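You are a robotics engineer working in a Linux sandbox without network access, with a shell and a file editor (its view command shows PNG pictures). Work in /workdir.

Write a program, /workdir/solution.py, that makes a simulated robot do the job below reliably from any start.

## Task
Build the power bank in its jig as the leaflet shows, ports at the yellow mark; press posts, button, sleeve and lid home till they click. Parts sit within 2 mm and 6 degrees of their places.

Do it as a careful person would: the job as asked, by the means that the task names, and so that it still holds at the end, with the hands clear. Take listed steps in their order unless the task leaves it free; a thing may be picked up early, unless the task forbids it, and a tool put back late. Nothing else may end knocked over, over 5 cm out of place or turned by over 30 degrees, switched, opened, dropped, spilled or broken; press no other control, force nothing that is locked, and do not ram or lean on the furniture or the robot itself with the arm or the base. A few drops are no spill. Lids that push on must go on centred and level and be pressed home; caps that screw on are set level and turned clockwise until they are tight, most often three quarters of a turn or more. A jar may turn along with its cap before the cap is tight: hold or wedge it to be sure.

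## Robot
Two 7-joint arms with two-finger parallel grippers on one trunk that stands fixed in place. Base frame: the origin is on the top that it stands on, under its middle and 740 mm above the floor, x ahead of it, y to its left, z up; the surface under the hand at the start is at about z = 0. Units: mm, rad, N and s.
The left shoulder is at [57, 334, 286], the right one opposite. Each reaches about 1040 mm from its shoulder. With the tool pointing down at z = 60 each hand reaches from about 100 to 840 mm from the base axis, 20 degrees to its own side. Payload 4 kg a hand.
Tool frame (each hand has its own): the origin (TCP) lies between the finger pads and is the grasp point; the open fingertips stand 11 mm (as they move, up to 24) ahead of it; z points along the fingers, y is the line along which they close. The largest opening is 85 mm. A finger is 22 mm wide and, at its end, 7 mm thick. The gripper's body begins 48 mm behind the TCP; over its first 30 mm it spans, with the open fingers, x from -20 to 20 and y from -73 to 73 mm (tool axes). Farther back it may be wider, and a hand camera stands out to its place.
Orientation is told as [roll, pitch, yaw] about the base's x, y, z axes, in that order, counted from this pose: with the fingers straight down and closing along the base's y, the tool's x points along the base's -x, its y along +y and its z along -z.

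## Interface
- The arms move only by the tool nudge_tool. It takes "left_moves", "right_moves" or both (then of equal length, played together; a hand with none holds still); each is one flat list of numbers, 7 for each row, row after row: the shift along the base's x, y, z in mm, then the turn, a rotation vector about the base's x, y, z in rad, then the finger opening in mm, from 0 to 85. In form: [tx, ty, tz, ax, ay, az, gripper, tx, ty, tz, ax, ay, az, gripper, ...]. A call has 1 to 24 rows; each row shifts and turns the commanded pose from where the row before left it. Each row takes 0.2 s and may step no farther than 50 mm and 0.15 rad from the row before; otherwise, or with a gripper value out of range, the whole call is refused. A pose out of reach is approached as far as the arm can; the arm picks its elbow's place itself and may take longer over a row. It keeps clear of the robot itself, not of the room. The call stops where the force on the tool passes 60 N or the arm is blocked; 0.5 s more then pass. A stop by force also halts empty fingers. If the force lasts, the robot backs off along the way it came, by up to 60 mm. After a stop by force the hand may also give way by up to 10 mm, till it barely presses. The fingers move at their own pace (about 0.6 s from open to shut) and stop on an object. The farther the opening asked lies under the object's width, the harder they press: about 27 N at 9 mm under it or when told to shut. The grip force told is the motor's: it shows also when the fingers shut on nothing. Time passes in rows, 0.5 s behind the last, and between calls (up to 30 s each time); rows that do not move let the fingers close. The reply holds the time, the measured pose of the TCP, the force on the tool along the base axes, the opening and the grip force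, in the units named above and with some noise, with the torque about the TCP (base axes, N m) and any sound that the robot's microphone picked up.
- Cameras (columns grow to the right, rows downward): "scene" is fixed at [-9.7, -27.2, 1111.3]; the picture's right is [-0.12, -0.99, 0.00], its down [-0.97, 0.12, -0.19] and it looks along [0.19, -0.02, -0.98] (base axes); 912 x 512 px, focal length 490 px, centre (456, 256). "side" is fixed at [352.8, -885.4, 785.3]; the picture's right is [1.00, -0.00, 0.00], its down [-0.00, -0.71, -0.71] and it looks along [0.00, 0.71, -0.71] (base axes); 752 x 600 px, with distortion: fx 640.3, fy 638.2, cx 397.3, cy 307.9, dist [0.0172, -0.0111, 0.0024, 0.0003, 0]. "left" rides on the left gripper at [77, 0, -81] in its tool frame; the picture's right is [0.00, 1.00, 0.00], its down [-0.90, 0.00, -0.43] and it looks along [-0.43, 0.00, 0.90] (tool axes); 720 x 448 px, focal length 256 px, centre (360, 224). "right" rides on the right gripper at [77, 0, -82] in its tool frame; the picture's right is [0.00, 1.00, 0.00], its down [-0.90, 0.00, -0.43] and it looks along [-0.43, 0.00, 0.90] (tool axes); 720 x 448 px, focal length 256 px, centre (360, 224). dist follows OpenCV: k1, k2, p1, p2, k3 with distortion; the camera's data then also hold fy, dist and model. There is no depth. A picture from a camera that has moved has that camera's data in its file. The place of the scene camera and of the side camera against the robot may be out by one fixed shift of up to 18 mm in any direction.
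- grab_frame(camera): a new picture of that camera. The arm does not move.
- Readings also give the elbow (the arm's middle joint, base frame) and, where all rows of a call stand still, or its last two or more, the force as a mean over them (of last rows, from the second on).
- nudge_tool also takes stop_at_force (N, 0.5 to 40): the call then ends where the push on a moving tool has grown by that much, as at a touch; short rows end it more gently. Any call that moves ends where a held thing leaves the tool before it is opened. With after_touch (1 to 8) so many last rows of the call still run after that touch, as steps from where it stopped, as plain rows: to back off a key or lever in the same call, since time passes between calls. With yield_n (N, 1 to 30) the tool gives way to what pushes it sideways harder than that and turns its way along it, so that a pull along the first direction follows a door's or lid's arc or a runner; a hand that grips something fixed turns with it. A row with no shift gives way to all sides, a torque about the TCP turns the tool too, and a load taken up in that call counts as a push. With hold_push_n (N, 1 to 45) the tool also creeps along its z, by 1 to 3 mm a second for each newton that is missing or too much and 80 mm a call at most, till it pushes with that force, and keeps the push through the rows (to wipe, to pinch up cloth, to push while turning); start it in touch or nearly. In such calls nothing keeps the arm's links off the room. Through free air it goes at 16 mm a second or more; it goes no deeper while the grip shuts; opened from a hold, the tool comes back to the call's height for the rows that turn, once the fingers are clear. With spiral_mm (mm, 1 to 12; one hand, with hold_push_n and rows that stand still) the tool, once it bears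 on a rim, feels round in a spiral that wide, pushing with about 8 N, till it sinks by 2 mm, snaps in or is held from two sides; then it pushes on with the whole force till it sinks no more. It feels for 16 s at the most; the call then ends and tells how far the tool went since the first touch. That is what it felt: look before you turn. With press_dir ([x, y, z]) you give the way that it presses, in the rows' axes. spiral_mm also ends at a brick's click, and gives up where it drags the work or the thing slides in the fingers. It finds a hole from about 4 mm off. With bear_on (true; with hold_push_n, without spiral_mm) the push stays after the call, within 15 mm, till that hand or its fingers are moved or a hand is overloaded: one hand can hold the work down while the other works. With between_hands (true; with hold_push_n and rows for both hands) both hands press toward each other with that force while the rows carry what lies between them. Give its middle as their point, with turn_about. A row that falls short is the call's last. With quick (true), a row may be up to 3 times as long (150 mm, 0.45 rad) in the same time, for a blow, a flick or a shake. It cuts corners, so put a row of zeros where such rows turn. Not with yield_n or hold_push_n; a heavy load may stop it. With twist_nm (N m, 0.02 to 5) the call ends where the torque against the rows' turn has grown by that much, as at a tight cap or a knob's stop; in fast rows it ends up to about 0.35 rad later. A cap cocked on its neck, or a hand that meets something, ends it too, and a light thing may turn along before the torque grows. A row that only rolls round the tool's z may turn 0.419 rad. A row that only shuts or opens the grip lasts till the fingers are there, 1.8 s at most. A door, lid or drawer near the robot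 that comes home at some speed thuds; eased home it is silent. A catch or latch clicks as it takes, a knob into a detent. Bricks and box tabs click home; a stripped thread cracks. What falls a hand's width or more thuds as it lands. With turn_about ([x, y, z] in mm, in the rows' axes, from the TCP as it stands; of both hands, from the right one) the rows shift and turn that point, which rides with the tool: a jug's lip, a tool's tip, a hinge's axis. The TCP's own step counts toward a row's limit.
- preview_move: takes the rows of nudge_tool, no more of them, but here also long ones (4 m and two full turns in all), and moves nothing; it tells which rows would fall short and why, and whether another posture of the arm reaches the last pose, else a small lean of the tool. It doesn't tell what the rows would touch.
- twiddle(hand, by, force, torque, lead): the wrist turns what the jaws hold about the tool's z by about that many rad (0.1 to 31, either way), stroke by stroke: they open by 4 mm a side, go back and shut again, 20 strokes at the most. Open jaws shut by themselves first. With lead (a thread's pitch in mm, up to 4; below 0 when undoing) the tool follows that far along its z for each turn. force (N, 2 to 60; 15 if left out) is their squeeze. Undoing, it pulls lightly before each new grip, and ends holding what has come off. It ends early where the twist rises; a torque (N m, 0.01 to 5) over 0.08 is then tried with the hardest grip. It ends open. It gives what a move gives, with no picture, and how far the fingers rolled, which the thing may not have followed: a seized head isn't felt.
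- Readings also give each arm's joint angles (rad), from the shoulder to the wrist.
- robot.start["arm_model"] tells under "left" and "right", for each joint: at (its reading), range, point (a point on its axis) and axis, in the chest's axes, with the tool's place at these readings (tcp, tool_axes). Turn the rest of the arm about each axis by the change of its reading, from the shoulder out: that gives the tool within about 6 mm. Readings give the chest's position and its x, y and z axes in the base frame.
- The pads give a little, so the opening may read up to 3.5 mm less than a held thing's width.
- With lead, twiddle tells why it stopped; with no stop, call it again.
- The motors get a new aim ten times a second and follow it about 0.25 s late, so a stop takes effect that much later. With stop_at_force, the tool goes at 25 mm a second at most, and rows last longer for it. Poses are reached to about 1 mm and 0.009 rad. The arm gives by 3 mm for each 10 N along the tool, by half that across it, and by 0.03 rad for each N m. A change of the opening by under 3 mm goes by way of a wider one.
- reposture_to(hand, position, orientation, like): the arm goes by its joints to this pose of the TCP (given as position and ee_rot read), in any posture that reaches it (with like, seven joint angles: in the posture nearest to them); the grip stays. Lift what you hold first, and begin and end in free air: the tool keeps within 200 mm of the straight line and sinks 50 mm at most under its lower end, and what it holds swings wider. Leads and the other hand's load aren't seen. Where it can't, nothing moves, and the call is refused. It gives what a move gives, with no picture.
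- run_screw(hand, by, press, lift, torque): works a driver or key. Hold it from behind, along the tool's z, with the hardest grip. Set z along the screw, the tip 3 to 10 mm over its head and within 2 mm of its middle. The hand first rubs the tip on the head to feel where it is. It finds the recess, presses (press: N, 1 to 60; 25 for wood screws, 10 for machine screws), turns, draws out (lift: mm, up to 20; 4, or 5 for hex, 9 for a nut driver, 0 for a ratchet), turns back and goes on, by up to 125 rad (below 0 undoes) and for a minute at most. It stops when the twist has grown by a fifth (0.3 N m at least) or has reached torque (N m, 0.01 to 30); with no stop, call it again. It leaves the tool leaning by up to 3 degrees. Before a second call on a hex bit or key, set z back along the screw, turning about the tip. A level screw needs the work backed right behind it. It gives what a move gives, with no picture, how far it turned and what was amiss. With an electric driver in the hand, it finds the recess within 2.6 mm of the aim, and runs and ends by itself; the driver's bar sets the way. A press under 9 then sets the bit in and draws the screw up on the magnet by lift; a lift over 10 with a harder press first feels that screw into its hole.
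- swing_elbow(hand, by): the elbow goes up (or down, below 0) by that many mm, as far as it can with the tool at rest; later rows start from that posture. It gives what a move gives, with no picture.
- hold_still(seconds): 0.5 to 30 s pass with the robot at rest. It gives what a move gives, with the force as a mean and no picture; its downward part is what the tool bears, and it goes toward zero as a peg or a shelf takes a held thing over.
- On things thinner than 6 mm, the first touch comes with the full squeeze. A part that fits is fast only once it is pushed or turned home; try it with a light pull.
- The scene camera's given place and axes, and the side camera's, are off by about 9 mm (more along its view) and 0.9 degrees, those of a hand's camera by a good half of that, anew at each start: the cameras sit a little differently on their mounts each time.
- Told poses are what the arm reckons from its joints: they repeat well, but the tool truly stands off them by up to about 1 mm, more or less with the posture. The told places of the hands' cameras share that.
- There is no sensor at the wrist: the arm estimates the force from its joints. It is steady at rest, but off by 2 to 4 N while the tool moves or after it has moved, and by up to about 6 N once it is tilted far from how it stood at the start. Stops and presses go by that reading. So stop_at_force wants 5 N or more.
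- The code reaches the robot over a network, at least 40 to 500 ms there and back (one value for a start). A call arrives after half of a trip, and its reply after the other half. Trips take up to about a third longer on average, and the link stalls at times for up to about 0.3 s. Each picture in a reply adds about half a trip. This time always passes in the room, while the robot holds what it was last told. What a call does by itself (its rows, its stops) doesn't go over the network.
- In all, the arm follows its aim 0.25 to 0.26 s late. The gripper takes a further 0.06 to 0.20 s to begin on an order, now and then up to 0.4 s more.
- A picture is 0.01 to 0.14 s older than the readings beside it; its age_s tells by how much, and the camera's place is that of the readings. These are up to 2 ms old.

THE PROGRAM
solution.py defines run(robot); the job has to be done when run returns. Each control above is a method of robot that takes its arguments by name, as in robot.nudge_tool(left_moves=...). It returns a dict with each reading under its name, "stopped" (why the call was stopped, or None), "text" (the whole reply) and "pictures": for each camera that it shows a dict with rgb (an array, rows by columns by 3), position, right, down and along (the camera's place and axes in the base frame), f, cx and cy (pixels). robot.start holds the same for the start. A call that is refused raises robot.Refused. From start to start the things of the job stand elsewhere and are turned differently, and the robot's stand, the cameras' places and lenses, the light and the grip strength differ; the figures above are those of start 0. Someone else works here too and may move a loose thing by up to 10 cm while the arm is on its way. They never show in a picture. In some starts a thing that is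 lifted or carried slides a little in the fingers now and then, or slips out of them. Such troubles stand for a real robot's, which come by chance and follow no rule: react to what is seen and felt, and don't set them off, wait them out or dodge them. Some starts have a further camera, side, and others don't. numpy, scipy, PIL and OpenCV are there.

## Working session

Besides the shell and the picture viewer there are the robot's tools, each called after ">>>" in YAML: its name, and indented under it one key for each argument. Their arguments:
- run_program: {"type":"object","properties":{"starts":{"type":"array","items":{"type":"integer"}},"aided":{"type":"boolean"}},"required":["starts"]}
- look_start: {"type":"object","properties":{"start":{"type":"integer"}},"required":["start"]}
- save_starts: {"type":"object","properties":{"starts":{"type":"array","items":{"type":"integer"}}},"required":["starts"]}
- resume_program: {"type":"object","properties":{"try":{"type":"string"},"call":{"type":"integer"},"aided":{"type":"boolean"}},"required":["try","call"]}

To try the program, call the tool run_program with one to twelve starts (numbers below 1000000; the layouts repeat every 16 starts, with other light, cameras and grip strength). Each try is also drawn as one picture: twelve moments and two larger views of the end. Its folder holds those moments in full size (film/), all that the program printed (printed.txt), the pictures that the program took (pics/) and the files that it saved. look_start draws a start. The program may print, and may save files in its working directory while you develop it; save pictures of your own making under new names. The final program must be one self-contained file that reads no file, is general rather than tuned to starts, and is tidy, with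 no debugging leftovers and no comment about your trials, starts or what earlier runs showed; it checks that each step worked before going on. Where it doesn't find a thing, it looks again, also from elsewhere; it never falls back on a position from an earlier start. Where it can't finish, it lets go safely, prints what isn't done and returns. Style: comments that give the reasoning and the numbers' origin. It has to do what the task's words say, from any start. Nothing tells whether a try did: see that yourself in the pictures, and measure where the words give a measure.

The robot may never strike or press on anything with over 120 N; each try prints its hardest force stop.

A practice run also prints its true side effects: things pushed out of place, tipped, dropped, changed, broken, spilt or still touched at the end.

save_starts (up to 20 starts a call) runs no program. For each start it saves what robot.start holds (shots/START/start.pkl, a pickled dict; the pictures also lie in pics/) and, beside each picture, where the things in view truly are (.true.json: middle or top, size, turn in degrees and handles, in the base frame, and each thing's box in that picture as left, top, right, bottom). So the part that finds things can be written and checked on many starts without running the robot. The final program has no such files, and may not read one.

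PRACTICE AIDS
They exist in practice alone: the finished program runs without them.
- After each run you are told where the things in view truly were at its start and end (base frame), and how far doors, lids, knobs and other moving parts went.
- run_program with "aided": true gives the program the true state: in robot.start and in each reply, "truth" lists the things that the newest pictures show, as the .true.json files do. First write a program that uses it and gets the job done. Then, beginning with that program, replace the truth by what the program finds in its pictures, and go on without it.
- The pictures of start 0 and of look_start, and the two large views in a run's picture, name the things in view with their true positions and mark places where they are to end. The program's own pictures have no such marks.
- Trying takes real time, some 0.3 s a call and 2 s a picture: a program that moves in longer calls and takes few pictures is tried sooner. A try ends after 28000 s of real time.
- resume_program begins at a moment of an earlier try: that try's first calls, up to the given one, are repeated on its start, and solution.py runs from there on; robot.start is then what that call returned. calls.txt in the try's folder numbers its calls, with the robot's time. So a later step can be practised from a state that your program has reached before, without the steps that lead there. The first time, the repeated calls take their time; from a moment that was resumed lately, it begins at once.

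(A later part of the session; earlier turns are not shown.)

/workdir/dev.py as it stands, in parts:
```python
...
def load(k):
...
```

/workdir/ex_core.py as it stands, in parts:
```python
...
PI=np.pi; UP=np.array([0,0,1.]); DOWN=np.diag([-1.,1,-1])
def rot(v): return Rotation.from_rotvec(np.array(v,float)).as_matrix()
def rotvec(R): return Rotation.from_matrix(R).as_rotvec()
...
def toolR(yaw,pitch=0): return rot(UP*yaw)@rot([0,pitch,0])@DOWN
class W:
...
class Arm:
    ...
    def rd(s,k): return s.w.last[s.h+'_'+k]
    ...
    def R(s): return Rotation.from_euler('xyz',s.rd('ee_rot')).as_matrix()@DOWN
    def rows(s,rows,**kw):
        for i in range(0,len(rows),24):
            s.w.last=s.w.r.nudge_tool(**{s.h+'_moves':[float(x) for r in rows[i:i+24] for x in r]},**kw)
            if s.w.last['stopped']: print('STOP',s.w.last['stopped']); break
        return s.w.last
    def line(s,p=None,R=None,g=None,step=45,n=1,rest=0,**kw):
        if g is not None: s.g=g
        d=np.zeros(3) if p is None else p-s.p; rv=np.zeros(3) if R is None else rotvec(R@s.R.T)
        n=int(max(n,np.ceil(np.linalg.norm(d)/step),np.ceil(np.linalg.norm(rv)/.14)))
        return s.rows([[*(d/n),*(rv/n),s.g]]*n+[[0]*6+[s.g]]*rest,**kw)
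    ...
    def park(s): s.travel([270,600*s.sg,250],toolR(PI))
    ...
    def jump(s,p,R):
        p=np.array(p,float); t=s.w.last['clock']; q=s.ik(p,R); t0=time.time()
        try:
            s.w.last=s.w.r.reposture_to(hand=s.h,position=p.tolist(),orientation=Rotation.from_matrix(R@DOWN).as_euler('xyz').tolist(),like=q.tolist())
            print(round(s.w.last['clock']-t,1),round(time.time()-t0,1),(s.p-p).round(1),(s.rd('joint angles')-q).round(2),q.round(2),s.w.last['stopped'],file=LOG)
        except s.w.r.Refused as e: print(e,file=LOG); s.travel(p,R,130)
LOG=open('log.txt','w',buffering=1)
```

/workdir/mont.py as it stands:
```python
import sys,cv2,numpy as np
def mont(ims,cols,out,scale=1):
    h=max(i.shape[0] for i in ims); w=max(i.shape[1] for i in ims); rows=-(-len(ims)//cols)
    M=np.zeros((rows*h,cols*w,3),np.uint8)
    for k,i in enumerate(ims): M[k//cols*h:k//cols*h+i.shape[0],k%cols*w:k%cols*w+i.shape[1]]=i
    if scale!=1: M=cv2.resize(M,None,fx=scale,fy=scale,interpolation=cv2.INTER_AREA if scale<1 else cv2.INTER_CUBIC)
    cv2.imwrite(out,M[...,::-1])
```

```bash
cd /workdir && sed -e "s/{'head pan.*}//" -e 's/stopped in row.*/STOP/' -e 's/ T \[[^]]*\]//' runs/008_start10/log.txt | sed -n '61,400p' | grep -v -e '^[0-9]' -e ' lift ' -e ' now ' -e '  over ' | cut -c1-110 | head -150; grep -c click runs/008_start1?/log.txt
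```

```text
    press 94.2 [ 340.9 -171.9  111.5] F [-1.6, -0.7, 16.0] g 8.2 30.9 None  
    press 95.3 [ 340.9 -171.9  110.5] F [-2.8, 1.4, 17.9] g 8.2 30.7 None  
    press 96.1 [ 340.8 -171.2  109.1] F [-1.1, -0.6, 17.8] g 8.2 30.6 None  
    press 96.9 [ 341.  -172.   107.8] F [-1.1, -1.2, 18.0] g 8.2 30.9 None  
    press 97.7 [ 340.8 -171.1  106.8] F [-0.5, -0.7, 19.4] g 8.2 30.7 None  
    press 98.4 [ 340.9 -171.7  105.3] F [-0.7, 1.1, 18.8] g 8.2 30.4 None  
    press 99.2 [ 341.1 -171.5  104.1] F [-0.8, 0.1, 17.2] g 8.2 30.9 None  
    press 100.0 [ 340.9 -171.7  102.6] F [0.0, 0.8, 17.6] g 8.2 31.0 None  
    press 100.8 [ 341.1 -171.1  100.6] F [-0.1, 0.8, 17.3] g 8.2 30.0 None  
  pressed ([341.0, -172.0, 66.0], -1.0, 1, [22.0, 111.0])
  left ([341.0, -173.0, 67.0], -1.0, 0, [22.0, 111.0])
minus rail left ([307.0, 122.0, 17.0], -90.0, 0, [15.0, 20.0])
    down 115.7 [306.7 122.6  39. ] F [0.5, -0.8, -0.6] g 39.4 0.0 None  
    shut 117.1 [307.1 122.5  39.2] F [0.9, 1.3, -0.8] g 24.1 31.1 None  
  held ([308.0, 122.0, 133.0], -90.0, 0, [131.0, 136.0])
    touch 127.3 [342.2 -99.9  54.4] F [2.1, -0.8, 0.1] g 24.1 30.9 STOP
  touch ([343.0, -100.0, 33.0], -90.0, 1, [30.0, 35.0])
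    press 128.2 [341.9 -99.8  54.5] F [3.1, -0.9, 2.2] g 24.1 31.7 None  
    press 129.0 [342.2 -99.8  54.1] F [2.7, 0.5, 3.0] g 24.1 30.9 None  
    press 129.8 [ 342.7 -100.    53.7] F [3.3, 1.2, 5.5] g 24.1 30.6 None  
  pressed ([343.0, -100.0, 32.0], -90.0, 1, [29.0, 35.0])
  left ([354.0, -99.0, 34.0], -90.0, 92, [22.0, 46.0])
deep cell spacer left ([373.0, 122.0, 18.0], -90.0, 0, [8.0, 28.0])
    down 140.7 [376.4 121.1  47.9] F [-1.0, 0.5, 1.2] g 41.5 0.1 STOP
    shut 142.3 [376.6 121.4  49.5] F [-3.0, -0.5, 4.4] g 0.0 24.9 None  
  held ([403.0, 105.0, 18.0], -90.0, 0, [8.0, 28.0])
    touch 152.0 [339.9 -99.7  47.8] F [-0.3, 0.7, -0.4] g 0.0 24.6 None  
  touch ([403.0, 105.0, 18.0], -90.0, 0, [8.0, 28.0])
    press 152.9 [340.  -99.7  46.6] F [0.3, -0.5, -0.1] g 0.0 24.9 None  
    press 153.7 [ 340.3 -100.    46.2] F [-0.5, 0.2, 2.0] g 0.0 21.0 None  
    press 154.5 [ 340.3 -100.1   46.2] F [-0.4, 0.2, 4.2] g 0.0 21.0 None  
  pressed ([403.0, 105.0, 18.0], -90.0, 0, [8.0, 28.0])
  left ([403.0, 105.0, 18.0], -90.0, 0, [8.0, 28.0])
round cell left ([461.0, 329.0, 34.0], -87.0, 0, [0.0, 67.0])
    down 166.0 [460.2 329.2  69.6] F [-0.8, 1.5, -1.3] g 34.0 0.0 None  
    shut 167.3 [460.3 329.3  69.8] F [-0.8, 1.4, -0.8] g 18.4 31.0 None  
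  held ([461.0, 330.0, 163.0], -87.0, 1, [129.0, 196.0])
    touch 176.8 [340.  -45.1  91.9] F [0.3, 0.3, 1.7] g 18.4 30.5 STOP
  touch ([340.0, -45.0, 56.0], -177.0, 1, [22.0, 89.0])
    press 177.7 [340.  -45.2  91.8] F [0.2, 0.6, 3.5] g 18.4 30.3 None  
    press 178.4 [340.  -45.3  91.8] F [-0.1, 1.3, 7.3] g 18.4 30.5 None  
    press 179.2 [340.1 -45.4  91.8] F [-0.3, 2.2, 9.1] g 18.4 31.2 None  
  pressed ([340.0, -45.0, 56.0], -177.0, 1, [22.0, 89.0])
  left ([340.0, -45.0, 56.0], -177.0, 0, [22.0, 89.0])
round cell left ([583.0, 233.0, 34.0], 30.0, 0, [0.0, 67.0])
    down 190.8 [583.5 232.7  69.6] F [-0.7, -0.9, 0.0] g 34.0 0.1 None  
    shut 192.2 [583.5 232.7  69.6] F [-0.6, -0.4, -0.1] g 18.0 30.8 None  
  held ([583.0, 234.0, 163.0], 30.0, 1, [130.0, 197.0])
  over2 ([340.0, -67.0, 97.0], -60.0, 1, [64.0, 131.0])
    touch 202.4 [340.3 -68.2  91.4] F [-0.5, 1.6, 4.0] g 18.0 30.8 None  
  touch ([341.0, -67.0, 56.0], -60.0, 1, [22.0, 89.0])
    press 203.5 [340.4 -68.3  91.4] F [-0.7, 2.1, 6.2] g 18.0 30.7 None  
    press 204.3 [340.4 -68.5  91.3] F [-0.6, 2.4, 7.8] g 18.0 31.2 None  
    press 205.1 [340.4 -68.8  91.3] F [-1.6, 2.8, 11.4] g 18.0 30.8 None  
  pressed ([341.0, -67.0, 55.0], -60.0, 1, [22.0, 89.0])
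  left ([341.0, -67.0, 56.0], -60.0, 0, [22.0, 89.0])
round cell left ([156.0, 209.0, 34.0], -104.0, 0, [0.0, 67.0])
    down 216.7 [156.7 208.2 155. ] F [-0.4, 2.2, -0.8] g 34.0 0.0 None  
    shut 218.1 [156.7 208.1 155. ] F [0.3, 1.5, -0.4] g 0.0 25.0 None  
  held ([156.0, 209.0, 34.0], -104.0, 0, [0.0, 67.0])
    touch 226.6 [340.2 -89.4  89.2] F [1.1, 1.0, 0.1] g 0.0 25.2 None  
  touch ([341.0, -67.0, 56.0], -60.0, 0, [22.0, 89.0])
    press 227.4 [340.  -89.4  87.7] F [1.1, 0.2, 0.0] g 0.0 25.4 None  
    press 228.2 [340.1 -89.4  86.6] F [0.3, 0.8, -0.3] g 0.0 24.5 None  
    press 229.0 [339.9 -89.5  84.1] F [-0.2, 0.9, -0.9] g 0.0 24.9 None  
  pressed ([341.0, -67.0, 56.0], -60.0, 0, [22.0, 89.0])
  left ([341.0, -67.0, 56.0], -60.0, 0, [22.0, 89.0])
round cell right ([118.0, -176.0, 34.0], -121.0, 0, [0.0, 67.0])
    down 247.2 [ 118.1 -176.1  145.8] F [1.6, 1.2, 1.8] g 34.3 0.0 None  
    shut 248.6 [ 118.1 -176.1  145.8] F [2.1, 0.6, 2.3] g 0.0 24.9 None  
  held ([118.0, -176.0, 34.0], -121.0, 0, [0.0, 67.0])
    touch 256.7 [ 339.1 -111.5   89.4] F [0.3, 0.5, 0.8] g 0.0 24.9 None  
  touch ([341.0, -67.0, 56.0], -60.0, 0, [22.0, 89.0])
    press 257.6 [ 339.3 -111.2   87.7] F [0.9, 0.7, 0.9] g 0.0 25.1 None  
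    press 258.4 [ 339.2 -111.1   86.5] F [0.9, -0.2, 1.3] g 0.0 25.0 None  
    press 259.2 [ 339.4 -111.3   84.8] F [-0.7, -0.2, 0.6] g 0.0 25.3 None  
  pressed ([341.0, -67.0, 56.0], -60.0, 0, [22.0, 89.0])
  left ([341.0, -67.0, 56.0], -60.0, 0, [22.0, 89.0])
round cell right ([391.0, -198.0, 42.0], -176.0, 0, [8.0, 75.0])
    down 271.5 [ 391.2 -197.9   77.7] F [0.8, 0.3, 1.0] g 34.0 0.1 None  
    shut 272.9 [ 391.2 -198.    77.8] F [0.2, 0.6, 1.4] g 18.0 31.0 None  
  held ([391.0, -198.0, 163.0], -176.0, 0, [129.0, 196.0])
  over2 ([341.0, -132.0, 98.0], -86.0, 0, [65.0, 132.0])
    touch 284.9 [ 342.1 -131.9   91.8] F [-0.2, -1.0, 1.9] g 18.0 30.3 STOP
  touch ([342.0, -132.0, 56.0], -86.0, 0, [22.0, 89.0])
    press 285.8 [ 341.8 -131.8   91.8] F [1.6, -1.2, 3.7] g 18.0 30.7 None  
    press 286.6 [ 341.9 -132.    91.7] F [0.5, -0.3, 8.9] g 18.0 31.0 None  
    press 287.4 [ 342.1 -131.8   91.7] F [-0.3, -1.6, 11.8] g 18.0 30.9 None  
  pressed ([342.0, -132.0, 55.0], -86.0, 0, [22.0, 89.0])
  left ([342.0, -132.0, 56.0], -86.0, 0, [22.0, 89.0])
round cell right ([321.0, -232.0, 42.0], 99.0, 0, [8.0, 75.0])
    down 299.9 [ 321.  -232.3   77.8] F [-0.3, -0.9, 0.6] g 34.0 0.1 None  
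    shut 301.3 [ 320.7 -232.3   77.6] F [0.3, -1.4, 1.5] g 18.0 30.4 None  
  held ([322.0, -232.0, 163.0], 99.0, 0, [130.0, 197.0])
  over2 ([340.0, -154.0, 98.0], -171.0, 0, [64.0, 131.0])
    touch 313.3 [ 340.8 -155.1   91.5] F [0.3, -0.2, 2.6] g 18.0 30.6 STOP
  touch ([340.0, -154.0, 56.0], -171.0, 0, [22.0, 89.0])
    press 314.2 [ 340.8 -155.    91.4] F [0.2, -1.1, 4.3] g 18.0 31.2 None  
    press 315.0 [ 340.9 -155.    91.4] F [-1.2, -1.2, 9.2] g 18.0 30.7 None  
    press 315.7 [ 341.  -154.9   91.3] F [-0.8, -1.5, 11.9] g 18.0 30.9 None  
  pressed ([341.0, -154.0, 55.0], -171.0, 0, [22.0, 89.0])
  left ([341.0, -154.0, 56.0], -171.0, 0, [22.0, 89.0])
shallow cell spacer left ([520.0, 170.0, 11.0], -8.0, 4, [0.0, 22.0])
    down 332.0 [520.8 169.8  31. ] F [-0.1, 0.9, 0.3] g 40.1 0.1 None  
    shut 333.4 [520.8 169.8  31.1] F [0.1, 0.3, 0.2] g 24.1 30.9 None  
  held ([521.0, 171.0, 136.0], -8.0, 4, [125.0, 148.0])
  over2 ([340.0, -100.0, 131.0], -90.0, 4, [120.0, 142.0])
    touch 343.4 [ 340.2 -101.1  103.7] F [0.2, 0.5, -1.3] g 24.1 30.5 STOP
  touch ([341.0, -100.0, 84.0], -90.0, 1, [77.0, 91.0])
    press 344.3 [ 340.4 -100.6  103.7] F [-0.1, 1.3, 0.1] g 24.1 30.8 None  
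    press 345.1 [ 340.5 -101.   103.4] F [-0.1, 1.6, 1.9] g 24.1 30.8 None  
    press 345.8 [ 340.2 -101.3  103.3] F [0.5, 2.2, 4.4] g 24.1 31.0 None  
  pressed ([341.0, -101.0, 83.0], -90.0, 0, [77.0, 90.0])
  left ([341.0, -99.0, 83.0], -89.0, 0, [77.0, 89.0])
plus rail right ([241.0, -322.0, 17.0], -90.0, 0, [15.0, 20.0])
    down 361.8 [ 240.9 -322.3  134.3] F [-0.1, 0.3, 1.8] g 40.1 0.1 None  
    shut 363.2 [ 240.8 -322.3  134.2] F [0.1, 0.7, 1.5] g 0.0 25.0 None  
  held ([241.0, -322.0, 17.0], -90.0, 0, [15.0, 20.0])
    touch 370.5 [ 340.6 -100.2  112.2] F [-0.6, -0.4, 4.4] g 0.0 25.1 STOP
  touch ([241.0, -322.0, 17.0], -90.0, 0, [15.0, 20.0])
    press 371.5 [ 340.6 -100.2  111.9] F [-1.0, -0.7, 6.6] g 0.0 25.0 None  
    press 372.3 [340.5 -99.9 111.5] F [-0.8, -1.0, 8.6] g 0.0 24.6 None  
    press 373.0 [340.7 -99.8 110.8] F [0.4, -1.3, 9.4] g 0.0 21.1 None  
  pressed ([241.0, -322.0, 17.0], -90.0, 0, [15.0, 20.0])
  left ([241.0, -322.0, 17.0], -90.0, 0, [15.0, 20.0])
charging board right ([392.0, -503.0, 6.0], 177.0, 0, [0.0, 13.0])
    down 385.9 [ 391.7 -502.5   30.4] F [1.5, -0.3, 3.0] g 40.1 0.4 STOP
    shut 387.3 [ 391.6 -502.6   30.8] F [-0.5, 0.1, 2.3] g 3.7 26.5 None  
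  held ([392.0, -503.0, 130.0], 177.0, 0, [123.0, 136.0])
    touch 396.0 [ 340.1 -100.3  119.5] F [1.4, -0.5, 1.9] g 3.7 26.8 STOP
  touch ([340.0, -100.0, 95.0], -90.0, 0, [89.0, 102.0])
    press 396.9 [ 340.1 -100.2  119.5] F [1.4, -0.6, 5.2] g 3.7 27.0 None  
    press 397.7 [ 340.2 -100.   119.5] F [0.0, -1.0, 9.8] g 3.7 26.5 None  
    press 398.5 [340.6 -99.9 119.4] F [0.0, -0.8, 11.4] g 3.7 26.4 None  
  pressed ([340.0, -99.0, 95.0], -90.0, 0, [89.0, 102.0])
  left ([340.0, -100.0, 95.0], -90.0, 0, [89.0, 102.0])
push button left ([267.0, -55.0, 13.0], 81.0, 0, [8.0, 19.0])
    down 414.9 [268.7 -58.2  55.2] F [-0.9, -0.7, 2.8] g 27.2 0.1 STOP
    shut 416.5 [267.6 -58.   57.2] F [-2.6, -0.4, 5.0] g 0.0 25.3 None  
  held ([267.0, -55.0, 13.0], 81.0, 0, [8.0, 19.0])
    touch 423.9 [ 339.8 -147.7  119.9] F [-0.5, 1.3, -0.1] g 0.0 21.2 STOP
  touch ([267.0, -55.0, 13.0], 81.0, 0, [8.0, 19.0])
    press 424.8 [ 339.8 -147.9  119.8] F [-0.8, 1.2, 1.4] g 0.0 20.4 None  
    press 425.6 [ 340.  -148.2  119.7] F [-0.6, 0.8, 5.2] g 0.0 20.9 None  
    press 426.4 [ 339.6 -148.5  119.8] F [0.2, 0.8, 7.5] g 0.0 21.0 None  
    press 427.4 [ 339.9 -148.4  119.7] F [0.0, 0.5, 10.4] g 0.0 21.1 None  
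    press 428.1 [ 340.1 -148.7  119.8] F [-0.4, 0.8, 11.5] g 0.0 21.2 None  
    press 428.9 [ 340.5 -149.4  119.8] F [-0.7, 1.3, 14.9] g 0.0 21.1 None  
    press 429.7 [ 340.6 -149.6  119.8] F [-0.5, 2.2, 16.6] g 0.0 20.8 None  
    press 430.4 [ 340.6 -149.5  119.7] F [-1.0, 2.4, 19.5] g 0.0 20.4 None  
runs/008_start10/log.txt:0
runs/008_start14/log.txt:0
```

View /workdir/runs/008_start10/film.png

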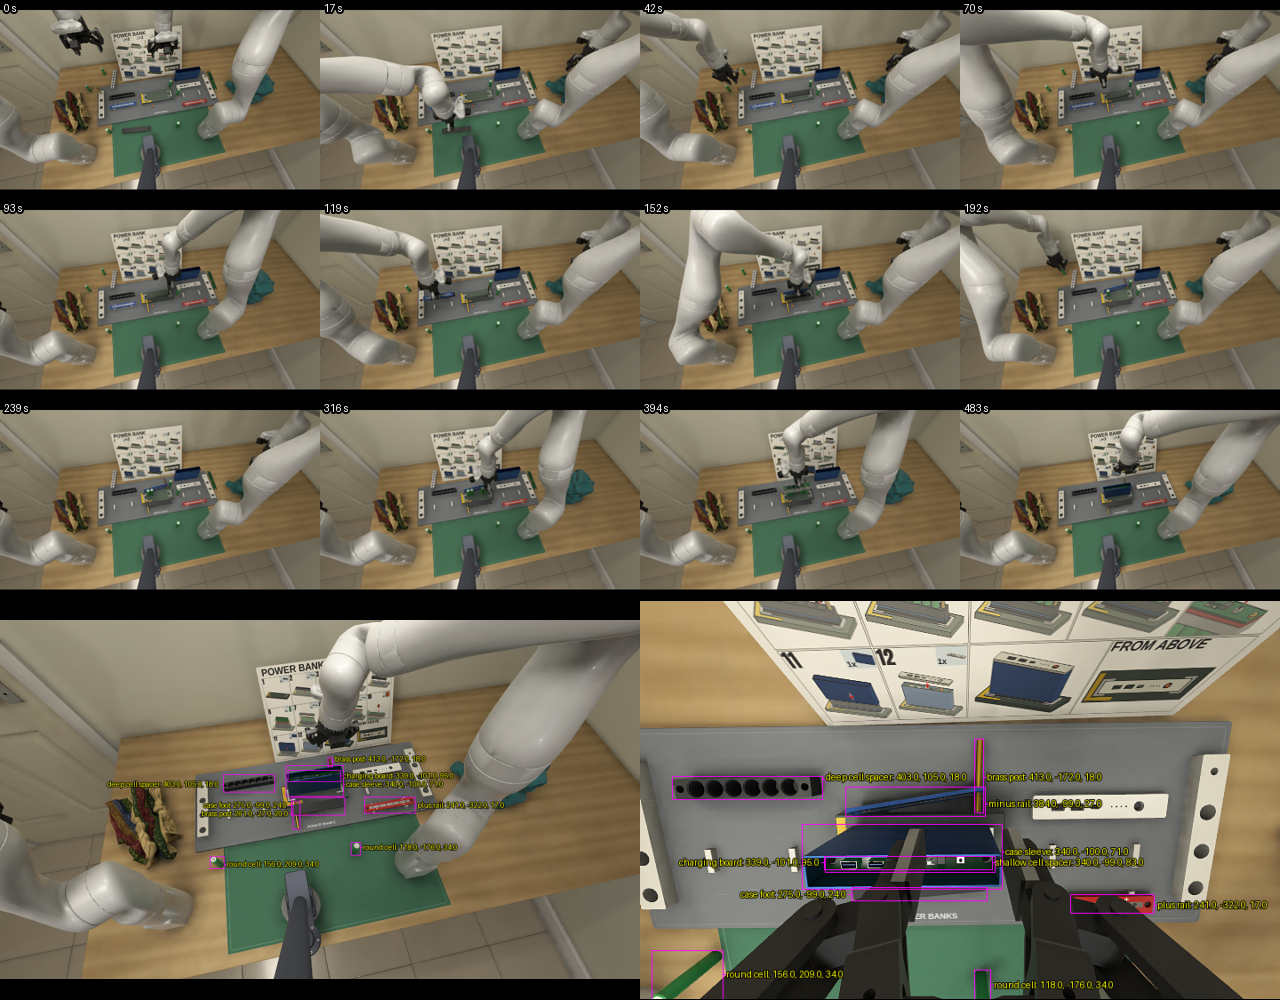

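```bash
cd /workdir && cat > ex_fine.py <<'E'

def P(*a): print(*a,file=LOG)
def run(robot):
    w=W(robot); w.R.park(); A=w.L; A.line(g=24)
    rng=np.random.default_rng(0)
    def err(p,R): return np.r_[A.p-p,rotvec(A.R@R.T)]
    def show(tag,E): P(tag,' | '.join(' '.join('%.1f'%x for x in e[:3])+' ; '+' '.join('%d'%round(x*1e3) for x in e[3:]) for e in E))
    for trial in range(4):
        p=np.array([rng.choice([290,390]),rng.choice([-100,50]),200.]); R=toolR(rng.choice([-1,1])*PI/2)
        A.jump(p+[0,0,30],R); E=[err(p+[0,0,30],R)]; P(p,A.rd('joint angles'))
        A.rows([[0,0,-15,0,0,0,24]]*2); E.append(err(p,R))
        for i in range(3): A.rows([[0]*6+[24]]); E.append(err(p,R))
        show('plain',E); E=[]
        for i in range(8): A.rows([[*-err(p,R),24]]); E.append(err(p,R))
        show('integ',E); E=[]
        for i in range(5): p=p-[0,0,3]; A.rows([[0,0,-1.5,0,0,0,24]]*2); E.append(err(p,R))
        show('desc ',E); E=[]; P(A.rd('joint angles'))
        b=np.array([3,3,0,.03,.03,.04]); c=np.zeros(6)
        for i in range(6):
            A.rows([[*(b+c+[0,0,8,0,0,0]),24],[*(-b/2),24],[*(-b/2),24],[0,0,-4,0,0,0,24],[0,0,-4,0,0,0,24]]); E.append(err(p,R)); c=-E[-1]*(i>=2)
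        show('runup',E); E=[]
        for i in range(5): p=p-[0,0,3]; A.rows([[0,0,-1.5,0,0,0,24]]*2); E.append(err(p,R))
        show('desc ',E); E=[]; P(A.rd('joint angles'))
        for i in range(8): p=p-[0,0,3]; A.rows([[*(-err(p,R)/2),24]]*2); E.append(err(p,R))
        show('desci',E); E=[]
        for ax,s in((0,.15),(1,.15),(5,.001)):
            v=[]
            for i in range(24): r=[0]*6+[24]; r[ax]=s*(1 if i<12 else -1); A.rows([r]); v.append(err(p,R)[ax]/s)
            P('stair',ax,' '.join('%.0f'%x for x in v))
E
cat ex_core.py ex_fine.py > solution.py
```

```text
(no output)
```

>>> run_program:
  starts: [14]
  aided: true

```text
start 14: the program ran to its end; ended at 435 s after 438 calls; force stops 0; side effects: none; picture: runs/009_start14/film.png
truly, at the start (base frame, mm): case foot middle [179.0, 249.0, 10.0], turned -117.0 degrees; minus rail middle [307.0, 272.0, 17.0], turned -90.0 degrees; deep cell spacer middle [373.0, 272.0, 18.0], turned -90.0 degrees; shallow cell spacer middle [439.0, 272.0, 14.0], turned -90.0 degrees; plus rail middle [241.0, -172.0, 17.0], turned -90.0 degrees; charging board middle [449.0, 38.0, 14.0], turned 92.0 degrees; round cell middle [584.0, 351.0, 34.0], turned 132.0 degrees; round cell middle [187.0, 396.0, 34.0], turned 66.0 degrees; round cell middle [241.0, 101.0, 42.0], turned 57.0 degrees; round cell middle [360.0, -254.0, 42.0], turned -150.0 degrees; round cell middle [467.0, -293.0, 42.0], turned 161.0 degrees; round cell middle [231.0, -365.0, 34.0], turned -100.0 degrees; brass post middle [415.0, 402.0, 53.0], turned -90.0 degrees; brass post middle [415.0, -302.0, 53.0], turned -90.0 degrees; push button middle [468.0, -27.0, 13.0], turned -82.0 degrees; case sleeve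 middle [532.0, -232.0, 49.0], turned 174.0 degrees
truly, at the end (base frame, mm): case foot middle [179.0, 249.0, 10.0], turned -117.0 degrees; minus rail middle [307.0, 272.0, 17.0], turned -90.0 degrees; deep cell spacer middle [373.0, 272.0, 18.0], turned -90.0 degrees; shallow cell spacer middle [439.0, 272.0, 14.0], turned -90.0 degrees; plus rail middle [241.0, -172.0, 17.0], turned -90.0 degrees; charging board middle [449.0, 38.0, 14.0], turned 92.0 degrees; round cell middle [584.0, 351.0, 34.0], turned 132.0 degrees; round cell middle [187.0, 396.0, 34.0], turned 66.0 degrees; round cell middle [241.0, 101.0, 42.0], turned 57.0 degrees; round cell middle [360.0, -254.0, 42.0], turned -150.0 degrees; round cell middle [467.0, -293.0, 42.0], turned 161.0 degrees; round cell middle [231.0, -365.0, 34.0], turned -100.0 degrees; brass post middle [415.0, 402.0, 53.0], turned -90.0 degrees; brass post middle [415.0, -302.0, 53.0], turned -90.0 degrees; push button middle [468.0, -27.0, 13.0], turned -82.0 degrees; case sleeve middle [532.0, -232.0, 49.0], turned 174.0 degrees
```

```bash
cd /workdir && cat runs/009_start14/log.txt
```

```text
10.6 4.5 [ 0.  -0.3  0. ] [-0.04  0.01 -0.06 -0.01  0.02  0.   -0.02] [0.7  0.37 0.   1.66 0.   1.11 0.87] None
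[390.  50. 200.] [0.66, 0.372, -0.056, 1.656, 0.021, 1.117, 0.85]
plain 0.0 -0.3 0.0 ; 2 4 0 | -0.4 0.1 -0.2 ; 2 4 1 | -0.1 0.1 0.3 ; 0 4 0 | -0.2 0.1 0.2 ; 2 4 0 | -0.1 0.1 0.2 ; 2 4 0
integ -0.4 0.1 0.2 ; 0 -5 0 | 1.1 -0.1 -0.7 ; 0 3 1 | 0.0 0.1 0.3 ; 0 3 -1 | -0.5 0.1 0.1 ; -2 -5 0 | -0.1 0.1 0.2 ; 0 1 2 | -0.3 0.1 0.1 ; 0 3 2 | 0.4 -0.1 0.0 ; -2 -5 -9 | 0.5 -0.4 -0.2 ; 0 4 2
desc  0.2 -0.4 -1.0 ; 2 4 0 | 0.0 -0.3 -0.6 ; 0 4 0 | 0.1 -0.6 -0.3 ; 2 4 0 | 0.3 -0.4 -0.6 ; 2 4 0 | -0.3 -0.6 -0.3 ; 0 4 0
[0.684, 0.424, -0.024, 1.738, 0.01, 0.983, 0.859]
runup 0.3 -0.4 -0.4 ; 2 0 3 | 0.2 -0.4 -0.6 ; 2 2 5 | 0.2 -0.3 -0.7 ; 3 5 1 | -0.5 -0.5 -0.2 ; 2 -1 3 | 0.4 0.5 0.8 ; 0 -2 0 | -0.2 0.0 -0.5 ; 2 4 0
desc  -0.1 -0.3 -0.8 ; 2 4 0 | -0.2 -0.2 -0.3 ; 2 4 0 | -0.6 0.1 -0.7 ; 2 4 0 | 0.0 -0.2 0.1 ; 2 4 0 | 0.0 0.0 -0.5 ; 2 4 0
[0.672, 0.447, -0.04, 1.761, 0.021, 0.939, 0.85]
desci -0.5 -0.1 0.2 ; 0 -5 0 | 0.6 0.0 -0.3 ; -9 -4 -2 | -0.3 -0.2 0.5 ; 2 4 0 | -0.2 0.2 -0.2 ; 2 4 0 | -0.2 0.1 0.3 ; 0 -5 0 | 0.3 -0.3 0.0 ; 2 4 -2 | 0.1 -0.5 -0.3 ; 0 -5 0 | -0.2 0.3 0.1 ; 2 4 -2
stair 0 -2 -2 -2 -2 4 4 4 4 4 4 4 4 4 4 4 4 4 4 4 4 4 -3 -2 -2
stair 1 3 3 3 3 10 9 9 9 9 9 9 9 9 9 9 9 9 9 9 9 9 9 1 3
stair 5 0 0 0 0 0 8 8 8 8 8 8 8 8 8 8 8 8 8 8 8 8 -2 0 0
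10.9 4.6 [-0.1  0.2  0.3] [ 0.03 -0.    0.04  0.   -0.02 -0.    0.02] [ 1.08  0.49  0.    1.47  0.    1.18 -2.65] None
[ 290. -100.  200.] [1.105, 0.483, 0.04, 1.475, -0.016, 1.183, -2.635]
plain -0.1 0.2 0.3 ; 0 -4 0 | 0.2 0.4 -0.1 ; 2 -4 0 | 0.2 0.4 0.3 ; 0 -4 0 | 0.2 0.4 0.2 ; 0 -4 0 | 0.2 0.4 0.2 ; 0 -4 0
integ 0.2 -0.5 0.3 ; 1 5 2 | -0.3 0.5 -1.1 ; 0 -3 0 | 0.5 -0.2 1.0 ; 2 3 2 | -1.0 -0.2 -0.8 ; 0 -4 0 | 0.4 0.5 0.6 ; -7 7 2 | -0.3 -0.9 0.0 ; 5 -3 -7 | 0.4 0.7 -0.3 ; -2 -2 4 | 0.2 -0.7 0.0 ; -4 -2 4
desc  -0.2 -0.5 0.1 ; -2 -2 4 | 0.0 -0.6 0.3 ; -2 -2 4 | 0.0 -0.5 0.1 ; -2 -2 4 | 0.0 -0.4 -0.3 ; -2 -2 4 | 0.0 -0.4 -0.4 ; -2 -2 4
[1.105, 0.531, 0.042, 1.553, -0.024, 1.056, -2.632]
runup -0.1 -0.2 -0.3 ; 2 3 4 | 0.0 -0.6 0.1 ; 2 -2 0 | -0.1 -0.5 -0.6 ; 5 4 -2 | -0.2 0.3 0.9 ; -3 -5 -2 | 0.6 -0.1 -0.6 ; 0 -2 2 | -0.6 0.2 0.5 ; 2 4 0
desc  -0.6 0.5 0.4 ; 2 4 0 | -0.3 0.3 -0.4 ; 2 4 0 | -0.3 -0.1 0.6 ; 0 4 0 | -0.4 0.1 0.2 ; 2 4 0 | -0.2 0.0 0.7 ; 2 4 0
[1.086, 0.55, 0.016, 1.571, -0.012, 1.025, -2.637]
desci -0.3 0.2 -0.3 ; 2 4 0 | 0.2 0.2 0.2 ; 0 -5 0 | 0.0 0.2 -0.8 ; -9 -3 0 | -0.2 -0.8 0.7 ; 2 5 0 | -0.1 1.0 -0.1 ; 2 5 0 | 0.8 -0.8 0.8 ; 0 -5 0 | -0.4 0.0 -0.4 ; 0 -4 0 | -0.1 -0.1 0.2 ; 0 3 0
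stair 0 -2 -1 -1 -2 -2 -2 7 7 7 7 7 7 7 7 7 7 7 7 7 7 0 1 1 1
stair 1 -1 -1 -1 -1 6 6 6 6 6 6 6 6 6 6 6 6 6 6 6 6 6 -1 -1 -1
stair 5 -0 -0 9 9 9 9 9 9 9 9 18 18 18 18 18 9 9 9 9 9 9 9 9 -0
1.5 0.6 [0.1 0.2 0.5] [ 0.01 -0.    0.03 -0.   -0.02  0.    0.02] [ 1.08  0.49  0.    1.47  0.    1.18 -2.65] None
[ 290. -100.  200.] [1.093, 0.485, 0.028, 1.47, -0.017, 1.189, -2.632]
plain 0.1 0.2 0.5 ; 0 3 0 | 0.3 0.0 -0.7 ; 2 3 0 | 0.0 -0.1 -0.2 ; 0 3 0 | 0.0 -0.1 -0.2 ; 0 3 0 | 0.0 -0.1 -0.2 ; 0 3 0
integ -0.2 0.0 -0.4 ; 0 -5 0 | 0.1 -0.1 1.1 ; 0 3 0 | 0.4 0.1 -0.8 ; 0 3 0 | 0.3 0.0 0.5 ; -2 -5 1 | -0.7 0.2 -0.6 ; 0 3 0 | 0.7 0.1 0.5 ; 0 3 0 | -0.8 0.0 -0.2 ; 1 -5 0 | 0.4 -0.3 0.4 ; 0 3 0
desc  0.4 -0.3 -0.2 ; 0 3 0 | 0.6 -0.2 0.2 ; 0 3 0 | 0.5 -0.4 -0.1 ; 0 3 0 | 0.7 -0.3 -0.6 ; 0 3 0 | 0.3 -0.2 0.2 ; 0 3 0
[1.096, 0.534, 0.031, 1.546, -0.021, 1.063, -2.627]
runup 0.1 -0.2 0.3 ; 3 3 -1 | -0.2 -0.3 0.2 ; 0 2 -2 | 0.1 -0.3 0.0 ; 5 4 -2 | 0.1 0.3 -0.2 ; -3 -4 2 | -0.4 -0.2 0.6 ; -4 0 0 | 0.4 -0.5 -0.4 ; 5 -2 2
desc  0.3 -0.1 -0.8 ; 5 -2 2 | 0.1 0.2 -0.7 ; 5 -2 2 | 0.4 -0.1 -0.2 ; 5 -2 4 | 0.3 -0.3 -0.7 ; 5 -2 2 | 0.4 -0.3 -0.1 ; 5 -2 2
[1.087, 0.553, 0.012, 1.567, -0.002, 1.025, -2.649]
desci 0.0 0.7 -0.7 ; -4 -2 2 | 0.5 -0.9 0.1 ; -2 7 -7 | -0.8 0.4 0.6 ; 5 -3 4 | 0.1 0.1 -0.2 ; -4 0 2 | 0.2 0.0 0.3 ; -4 0 2 | 0.1 -0.3 -0.8 ; 5 -2 -7 | -0.7 -0.2 -0.2 ; 5 -2 2 | 0.5 0.5 0.6 ; 0 9 2
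stair 0 3 3 3 3 3 3 3 12 11 11 11 11 11 11 11 11 11 11 3 3 3 3 3 3
stair 1 3 3 3 3 3 3 3 10 9 9 9 9 9 9 9 9 9 9 9 1 1 1 1 1
stair 5 2 2 2 2 2 11 11 11 11 11 11 11 11 11 11 11 11 11 11 11 11 2 2 2
11.1 4.9 [-0.3  0.2 -0.2] [-0.04  0.   -0.05  0.    0.02 -0.   -0.01] [0.7  0.37 0.   1.66 0.   1.11 0.87] None
[390.  50. 200.] [0.661, 0.367, -0.051, 1.663, 0.017, 1.11, 0.853]
plain -0.3 0.2 -0.2 ; -3 2 2 | 0.0 0.0 -0.2 ; -2 4 2 | 0.0 0.1 0.1 ; -3 2 2 | 0.0 0.0 0.1 ; -3 2 2 | 0.0 0.0 0.1 ; -2 2 2
integ 0.0 0.0 0.1 ; -3 2 2 | 0.0 -0.3 0.1 ; 6 0 -7 | 0.0 0.2 0.0 ; -4 -7 1 | 0.1 0.1 0.0 ; -1 2 2 | 0.1 -0.2 0.0 ; 5 0 2 | 0.1 0.3 -0.2 ; -2 2 -7 | 0.0 0.1 -0.1 ; -2 2 2 | 0.0 -0.3 0.0 ; 5 0 1
desc  -0.4 0.0 -0.3 ; 7 0 2 | -0.1 -0.3 0.2 ; 5 0 1 | -0.5 -0.3 -0.2 ; 7 0 2 | 0.0 -0.4 0.3 ; 7 0 2 | -0.3 -0.4 -0.3 ; 7 0 2
[0.667, 0.426, -0.054, 1.737, 0.033, 0.984, 0.836]
runup -0.1 -0.1 0.3 ; 5 -3 -2 | -0.6 -0.3 0.1 ; 7 0 2 | 0.0 -0.4 -0.2 ; 5 -2 5 | -0.1 0.3 -0.2 ; -3 2 -7 | 0.0 -0.5 0.2 ; 4 -4 3 | -0.2 -0.1 -0.2 ; -2 4 2
desc  -0.1 -0.2 0.4 ; -2 4 2 | 0.0 0.0 0.3 ; -2 4 2 | 0.0 0.3 0.6 ; -2 4 2 | -0.2 0.2 0.0 ; -2 4 2 | -0.3 0.1 0.3 ; -2 4 2
[0.667, 0.443, -0.044, 1.763, 0.019, 0.937, 0.853]
desci -0.4 0.3 -0.1 ; -3 -4 -7 | 0.6 -0.2 -0.3 ; -1 0 5 | 0.5 0.0 0.4 ; 4 -2 -2 | -0.6 0.9 -0.4 ; -2 2 -2 | -0.1 -0.7 0.6 ; -3 2 -2 | 0.4 0.2 -0.8 ; 5 0 0 | -0.4 0.1 0.1 ; 5 0 -2 | 0.4 -0.1 0.1 ; -4 2 6
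stair 0 3 3 3 3 3 10 9 9 9 9 9 9 9 9 9 9 9 9 9 9 9 0 1 1
stair 1 -1 -1 -1 -1 -1 -1 -1 6 5 5 5 5 5 5 5 5 5 5 5 -1 0 0 0 0
stair 5 6 6 6 6 6 6 6 6 16 16 16 16 16 16 16 16 16 16 7 7 7 7 7 7
```

```bash
cd /workdir && cat > ex_fine.py <<'E'

def P(*a): print(*a,file=LOG)
def run(robot):
    w=W(robot); w.R.park(); A=w.L; A.line(g=24)
    rng=np.random.default_rng(0); D=[]
    p=np.array([340,0,200.]); R=toolR(PI/2); A.jump(p,R); c=[p.copy(),R.copy()]
    def go(tag,goals,**kw):
        rows=[]
        for g in goals:
            p1,R1=p+g[:3],rot(g[3:])@R; rows.append([*(p1-c[0]),*rotvec(R1@c[1].T),24]); c[:]=p1,R1
        t=w.last['clock']; A.rows(rows,**kw); D.append((tag,np.array(g),np.r_[A.p-p,rotvec(A.R@R.T)],A.rd('joint angles'),A.rd('wrist_force'),w.last['clock']-t))
    u=np.array([.1,.1,.1,.0008,.0008,.0008]); b=np.array([10,10,10,.06,.06,.06])
    for i in range(40): go('one',[u*i+b]); go('one back',[u*i])
    for i in range(40): go('two',[u*i+b,u*i])
    for i in range(40): go('quick',[u*i+b,u*i+b,u*i],quick=True)
    for i in range(40): go('stair',[u*i])
    for i in range(40): go('force',[u*i*[1,1,1,1,1,1]+[0,0,3*(i%2),0,0,0]],stop_at_force=30)
    for i in range(80): go('rand',[rng.uniform(-1,1,6)*b*.5])
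    pickle.dump(D,open('D.pkl','wb'))
E
cat ex_core.py ex_fine.py > solution.py
```

```text
(no output)
```

>>> run_program:
  starts: [14]
  aided: true

```text
start 14: the program ran to its end; ended at 315 s after 323 calls; force stops 0; side effects: none; picture: runs/010_start14/film.png
truly, at the start (base frame, mm): case foot middle [179.0, 249.0, 10.0], turned -117.0 degrees; minus rail middle [307.0, 272.0, 17.0], turned -90.0 degrees; deep cell spacer middle [373.0, 272.0, 18.0], turned -90.0 degrees; shallow cell spacer middle [439.0, 272.0, 14.0], turned -90.0 degrees; plus rail middle [241.0, -172.0, 17.0], turned -90.0 degrees; charging board middle [449.0, 38.0, 14.0], turned 92.0 degrees; round cell middle [584.0, 351.0, 34.0], turned 132.0 degrees; round cell middle [187.0, 396.0, 34.0], turned 66.0 degrees; round cell middle [241.0, 101.0, 42.0], turned 57.0 degrees; round cell middle [360.0, -254.0, 42.0], turned -150.0 degrees; round cell middle [467.0, -293.0, 42.0], turned 161.0 degrees; round cell middle [231.0, -365.0, 34.0], turned -100.0 degrees; brass post middle [415.0, 402.0, 53.0], turned -90.0 degrees; brass post middle [415.0, -302.0, 53.0], turned -90.0 degrees; push button middle [468.0, -27.0, 13.0], turned -82.0 degrees; case sleeve middle [532.0, -232.0, 49.0], turned 174.0 degrees
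truly, at the end (base frame, mm): case foot middle [179.0, 249.0, 10.0], turned -117.0 degrees; minus rail middle [307.0, 272.0, 17.0], turned -90.0 degrees; deep cell spacer middle [373.0, 272.0, 18.0], turned -90.0 degrees; shallow cell spacer middle [439.0, 272.0, 14.0], turned -90.0 degrees; plus rail middle [241.0, -172.0, 17.0], turned -90.0 degrees; charging board middle [449.0, 38.0, 14.0], turned 92.0 degrees; round cell middle [584.0, 351.0, 34.0], turned 132.0 degrees; round cell middle [187.0, 396.0, 34.0], turned 66.0 degrees; round cell middle [241.0, 101.0, 42.0], turned 57.0 degrees; round cell middle [360.0, -254.0, 42.0], turned -150.0 degrees; round cell middle [467.0, -293.0, 42.0], turned 161.0 degrees; round cell middle [231.0, -365.0, 34.0], turned -100.0 degrees; brass post middle [415.0, 402.0, 53.0], turned -90.0 degrees; brass post middle [415.0, -302.0, 53.0], turned -90.0 degrees; push button middle [468.0, -27.0, 13.0], turned -82.0 degrees; case sleeve middle [532.0, -232.0, 49.0], turned 174.0 degrees
```

```bash
cd /workdir && python -c "import matplotlib; print(matplotlib.__version__)"; cat > plot.py <<'E'
import numpy as np,cv2
def panel(series,title='',w=320,h=200,line=False):
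    im=np.full((h,w,3),255,np.uint8); xs=np.concatenate([s[0] for s in series]); ys=np.concatenate([s[1] for s in series])
    x0,x1,y0,y1=xs.min(),xs.max()+1e-9,ys.min(),ys.max()+1e-9
    for (x,y),c in zip(series,[(200,0,0),(0,140,0),(0,0,220),(0,0,0),(200,120,0),(0,150,200)]*3):
        P=np.c_[10+(np.array(x)-x0)/(x1-x0)*(w-20),h-12-(np.array(y)-y0)/(y1-y0)*(h-32)].astype(np.int32)
        for q in P: cv2.circle(im,tuple(map(int,q)),2,c,-1)
        if line: cv2.polylines(im,[P],False,c,1)
    cv2.putText(im,'%s x%.3g..%.3g y%.3g..%.3g'%(title,x0,x1,y0,y1),(3,12),0,.38,(0,0,0),1,cv2.LINE_AA); cv2.rectangle(im,(0,0),(w-1,h-1),(150,)*3); return im
E
python -c "
import pickle,numpy as np
from plot import *; from mont import mont
D=pickle.load(open('runs/010_start14/D.pkl','rb')); ims=[]
for tag in('one back','two','quick','stair','force','rand'):
    g=np.array([d[1] for d in D if d[0]==tag]); m=np.array([d[2] for d in D if d[0]==tag])
    print(tag,(m-g).std(0).round(4),np.mean([d[5] for d in D if d[0]==tag]))
    ims+=[panel([(g[:,k],m[:,k]+2*k) for k in range(3)],tag,h=300),panel([(g[:,k]*1e3,m[:,k]*1e3+15*(k-3)) for k in range(3,6)],tag,h=300)]
mont(ims,4,'/tmp/a.png')"
```

```text
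one back [0.3528 0.2881 0.4015 0.0025 0.0025 0.0026] 0.8950000000000001
two [0.2389 0.2974 0.288  0.0023 0.0031 0.0025] 1.0450000000000004
quick [0.317  0.2563 0.3005 0.0022 0.0025 0.0025] 1.2525
stair [0.2505 0.2894 0.3136 0.0024 0.0024 0.0027] 0.8350000000000002
force [0.2472 0.3079 0.3331 0.0028 0.0023 0.0026] 0.8474999999999995
rand [0.3792 0.3736 0.3677 0.0023 0.0023 0.0021] 0.8575000000000003Traceback (most recent call last):
  File "<string>", line 1, in <module>
    import matplotlib; print(matplotlib.__version__)
    ^^^^^^^^^^^^^^^^^
ModuleNotFoundError: No module named 'matplotlib'
```

View /tmp/a.png

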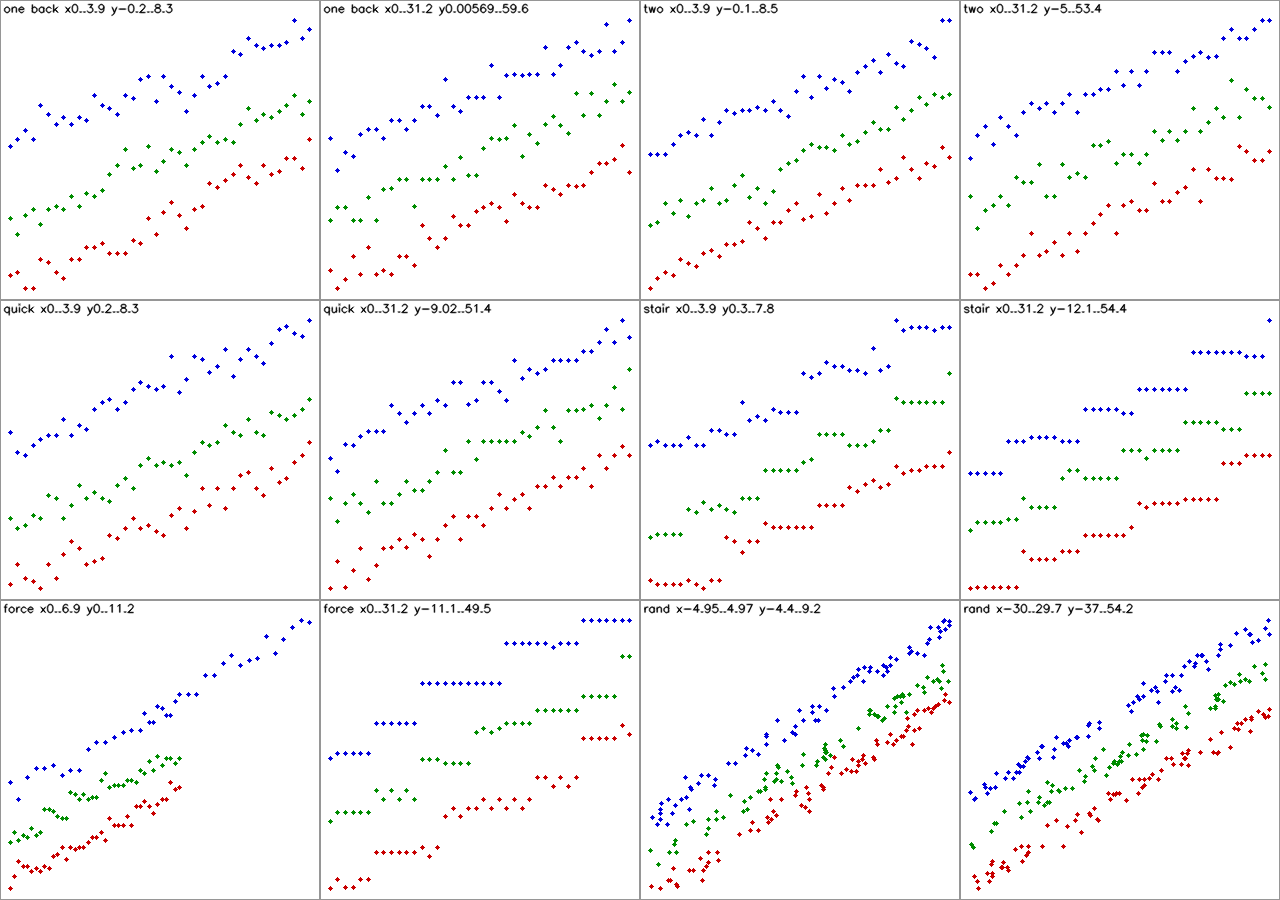

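```bash
cd /workdir && python -c "
import pickle,numpy as np,cv2
from mont import mont
P=pickle.load(open('runs/008_start10/pics.pkl','rb'))
print([(i,p['tag']) for i,p in enumerate(P) if p['tag'].startswith(('held','over '))])
mont([P[i]['rgb'] for i in(4,6,8,19)],2,'/tmp/a.png')"; cat orth.py
```

```text
[(3, 'held case foot'), (4, 'over case foot'), (11, 'held brass post'), (12, 'over brass post'), (19, 'held brass post'), (20, 'over brass post'), (26, 'held minus rail'), (27, 'over minus rail'), (33, 'held deep cell spacer'), (34, 'over deep cell spacer'), (40, 'held round cell'), (41, 'over round cell'), (47, 'held round cell'), (48, 'over round cell'), (55, 'held round cell'), (56, 'over round cell'), (62, 'held round cell'), (63, 'over round cell'), (69, 'held round cell'), (70, 'over round cell'), (77, 'held round cell'), (78, 'over round cell'), (85, 'held shallow cell spacer'), (86, 'over shallow cell spacer'), (93, 'held plus rail'), (94, 'over plus rail'), (100, 'held charging board'), (101, 'over charging board'), (107, 'held push button'), (108, 'over push button'), (114, 'held case sleeve'), (115, 'over case sleeve')]
from ex_core import *
from mont import mont
def proj(p,X):
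    c=(X-p['t'])@p['R']; return c[...,:2]/c[...,2:]*p['f']+[359.5,223.5]
def ortho(p,o,R,hw,hh,s=6,gain=1,grid=True):
    u,v=np.meshgrid((np.arange(2*hw*s)+.0)/s-hw,hh-(np.arange(2*hh*s)+.0)/s)
    uv=proj(p,np.array(o)+u[...,None]*R[:,0]+v[...,None]*R[:,1]).astype(np.float32)
    im=np.clip(cv2.remap(p['rgb'],uv[...,0],uv[...,1],cv2.INTER_CUBIC)*float(gain),0,255).astype(np.uint8)
    if grid:
        for x in range(-hw//10*10,hw+1,10):
            for y in range(-hh//10*10,hh+1,10): cv2.circle(im,(int((x+hw)*s),int((hh-y)*s)),1,(255,0,255),-1)
            cv2.putText(im,str(x),(int((x+hw)*s)-8,10),0,.35,(255,255,0))
    return im
def Z(d): return rot(UP*np.radians(d))
```

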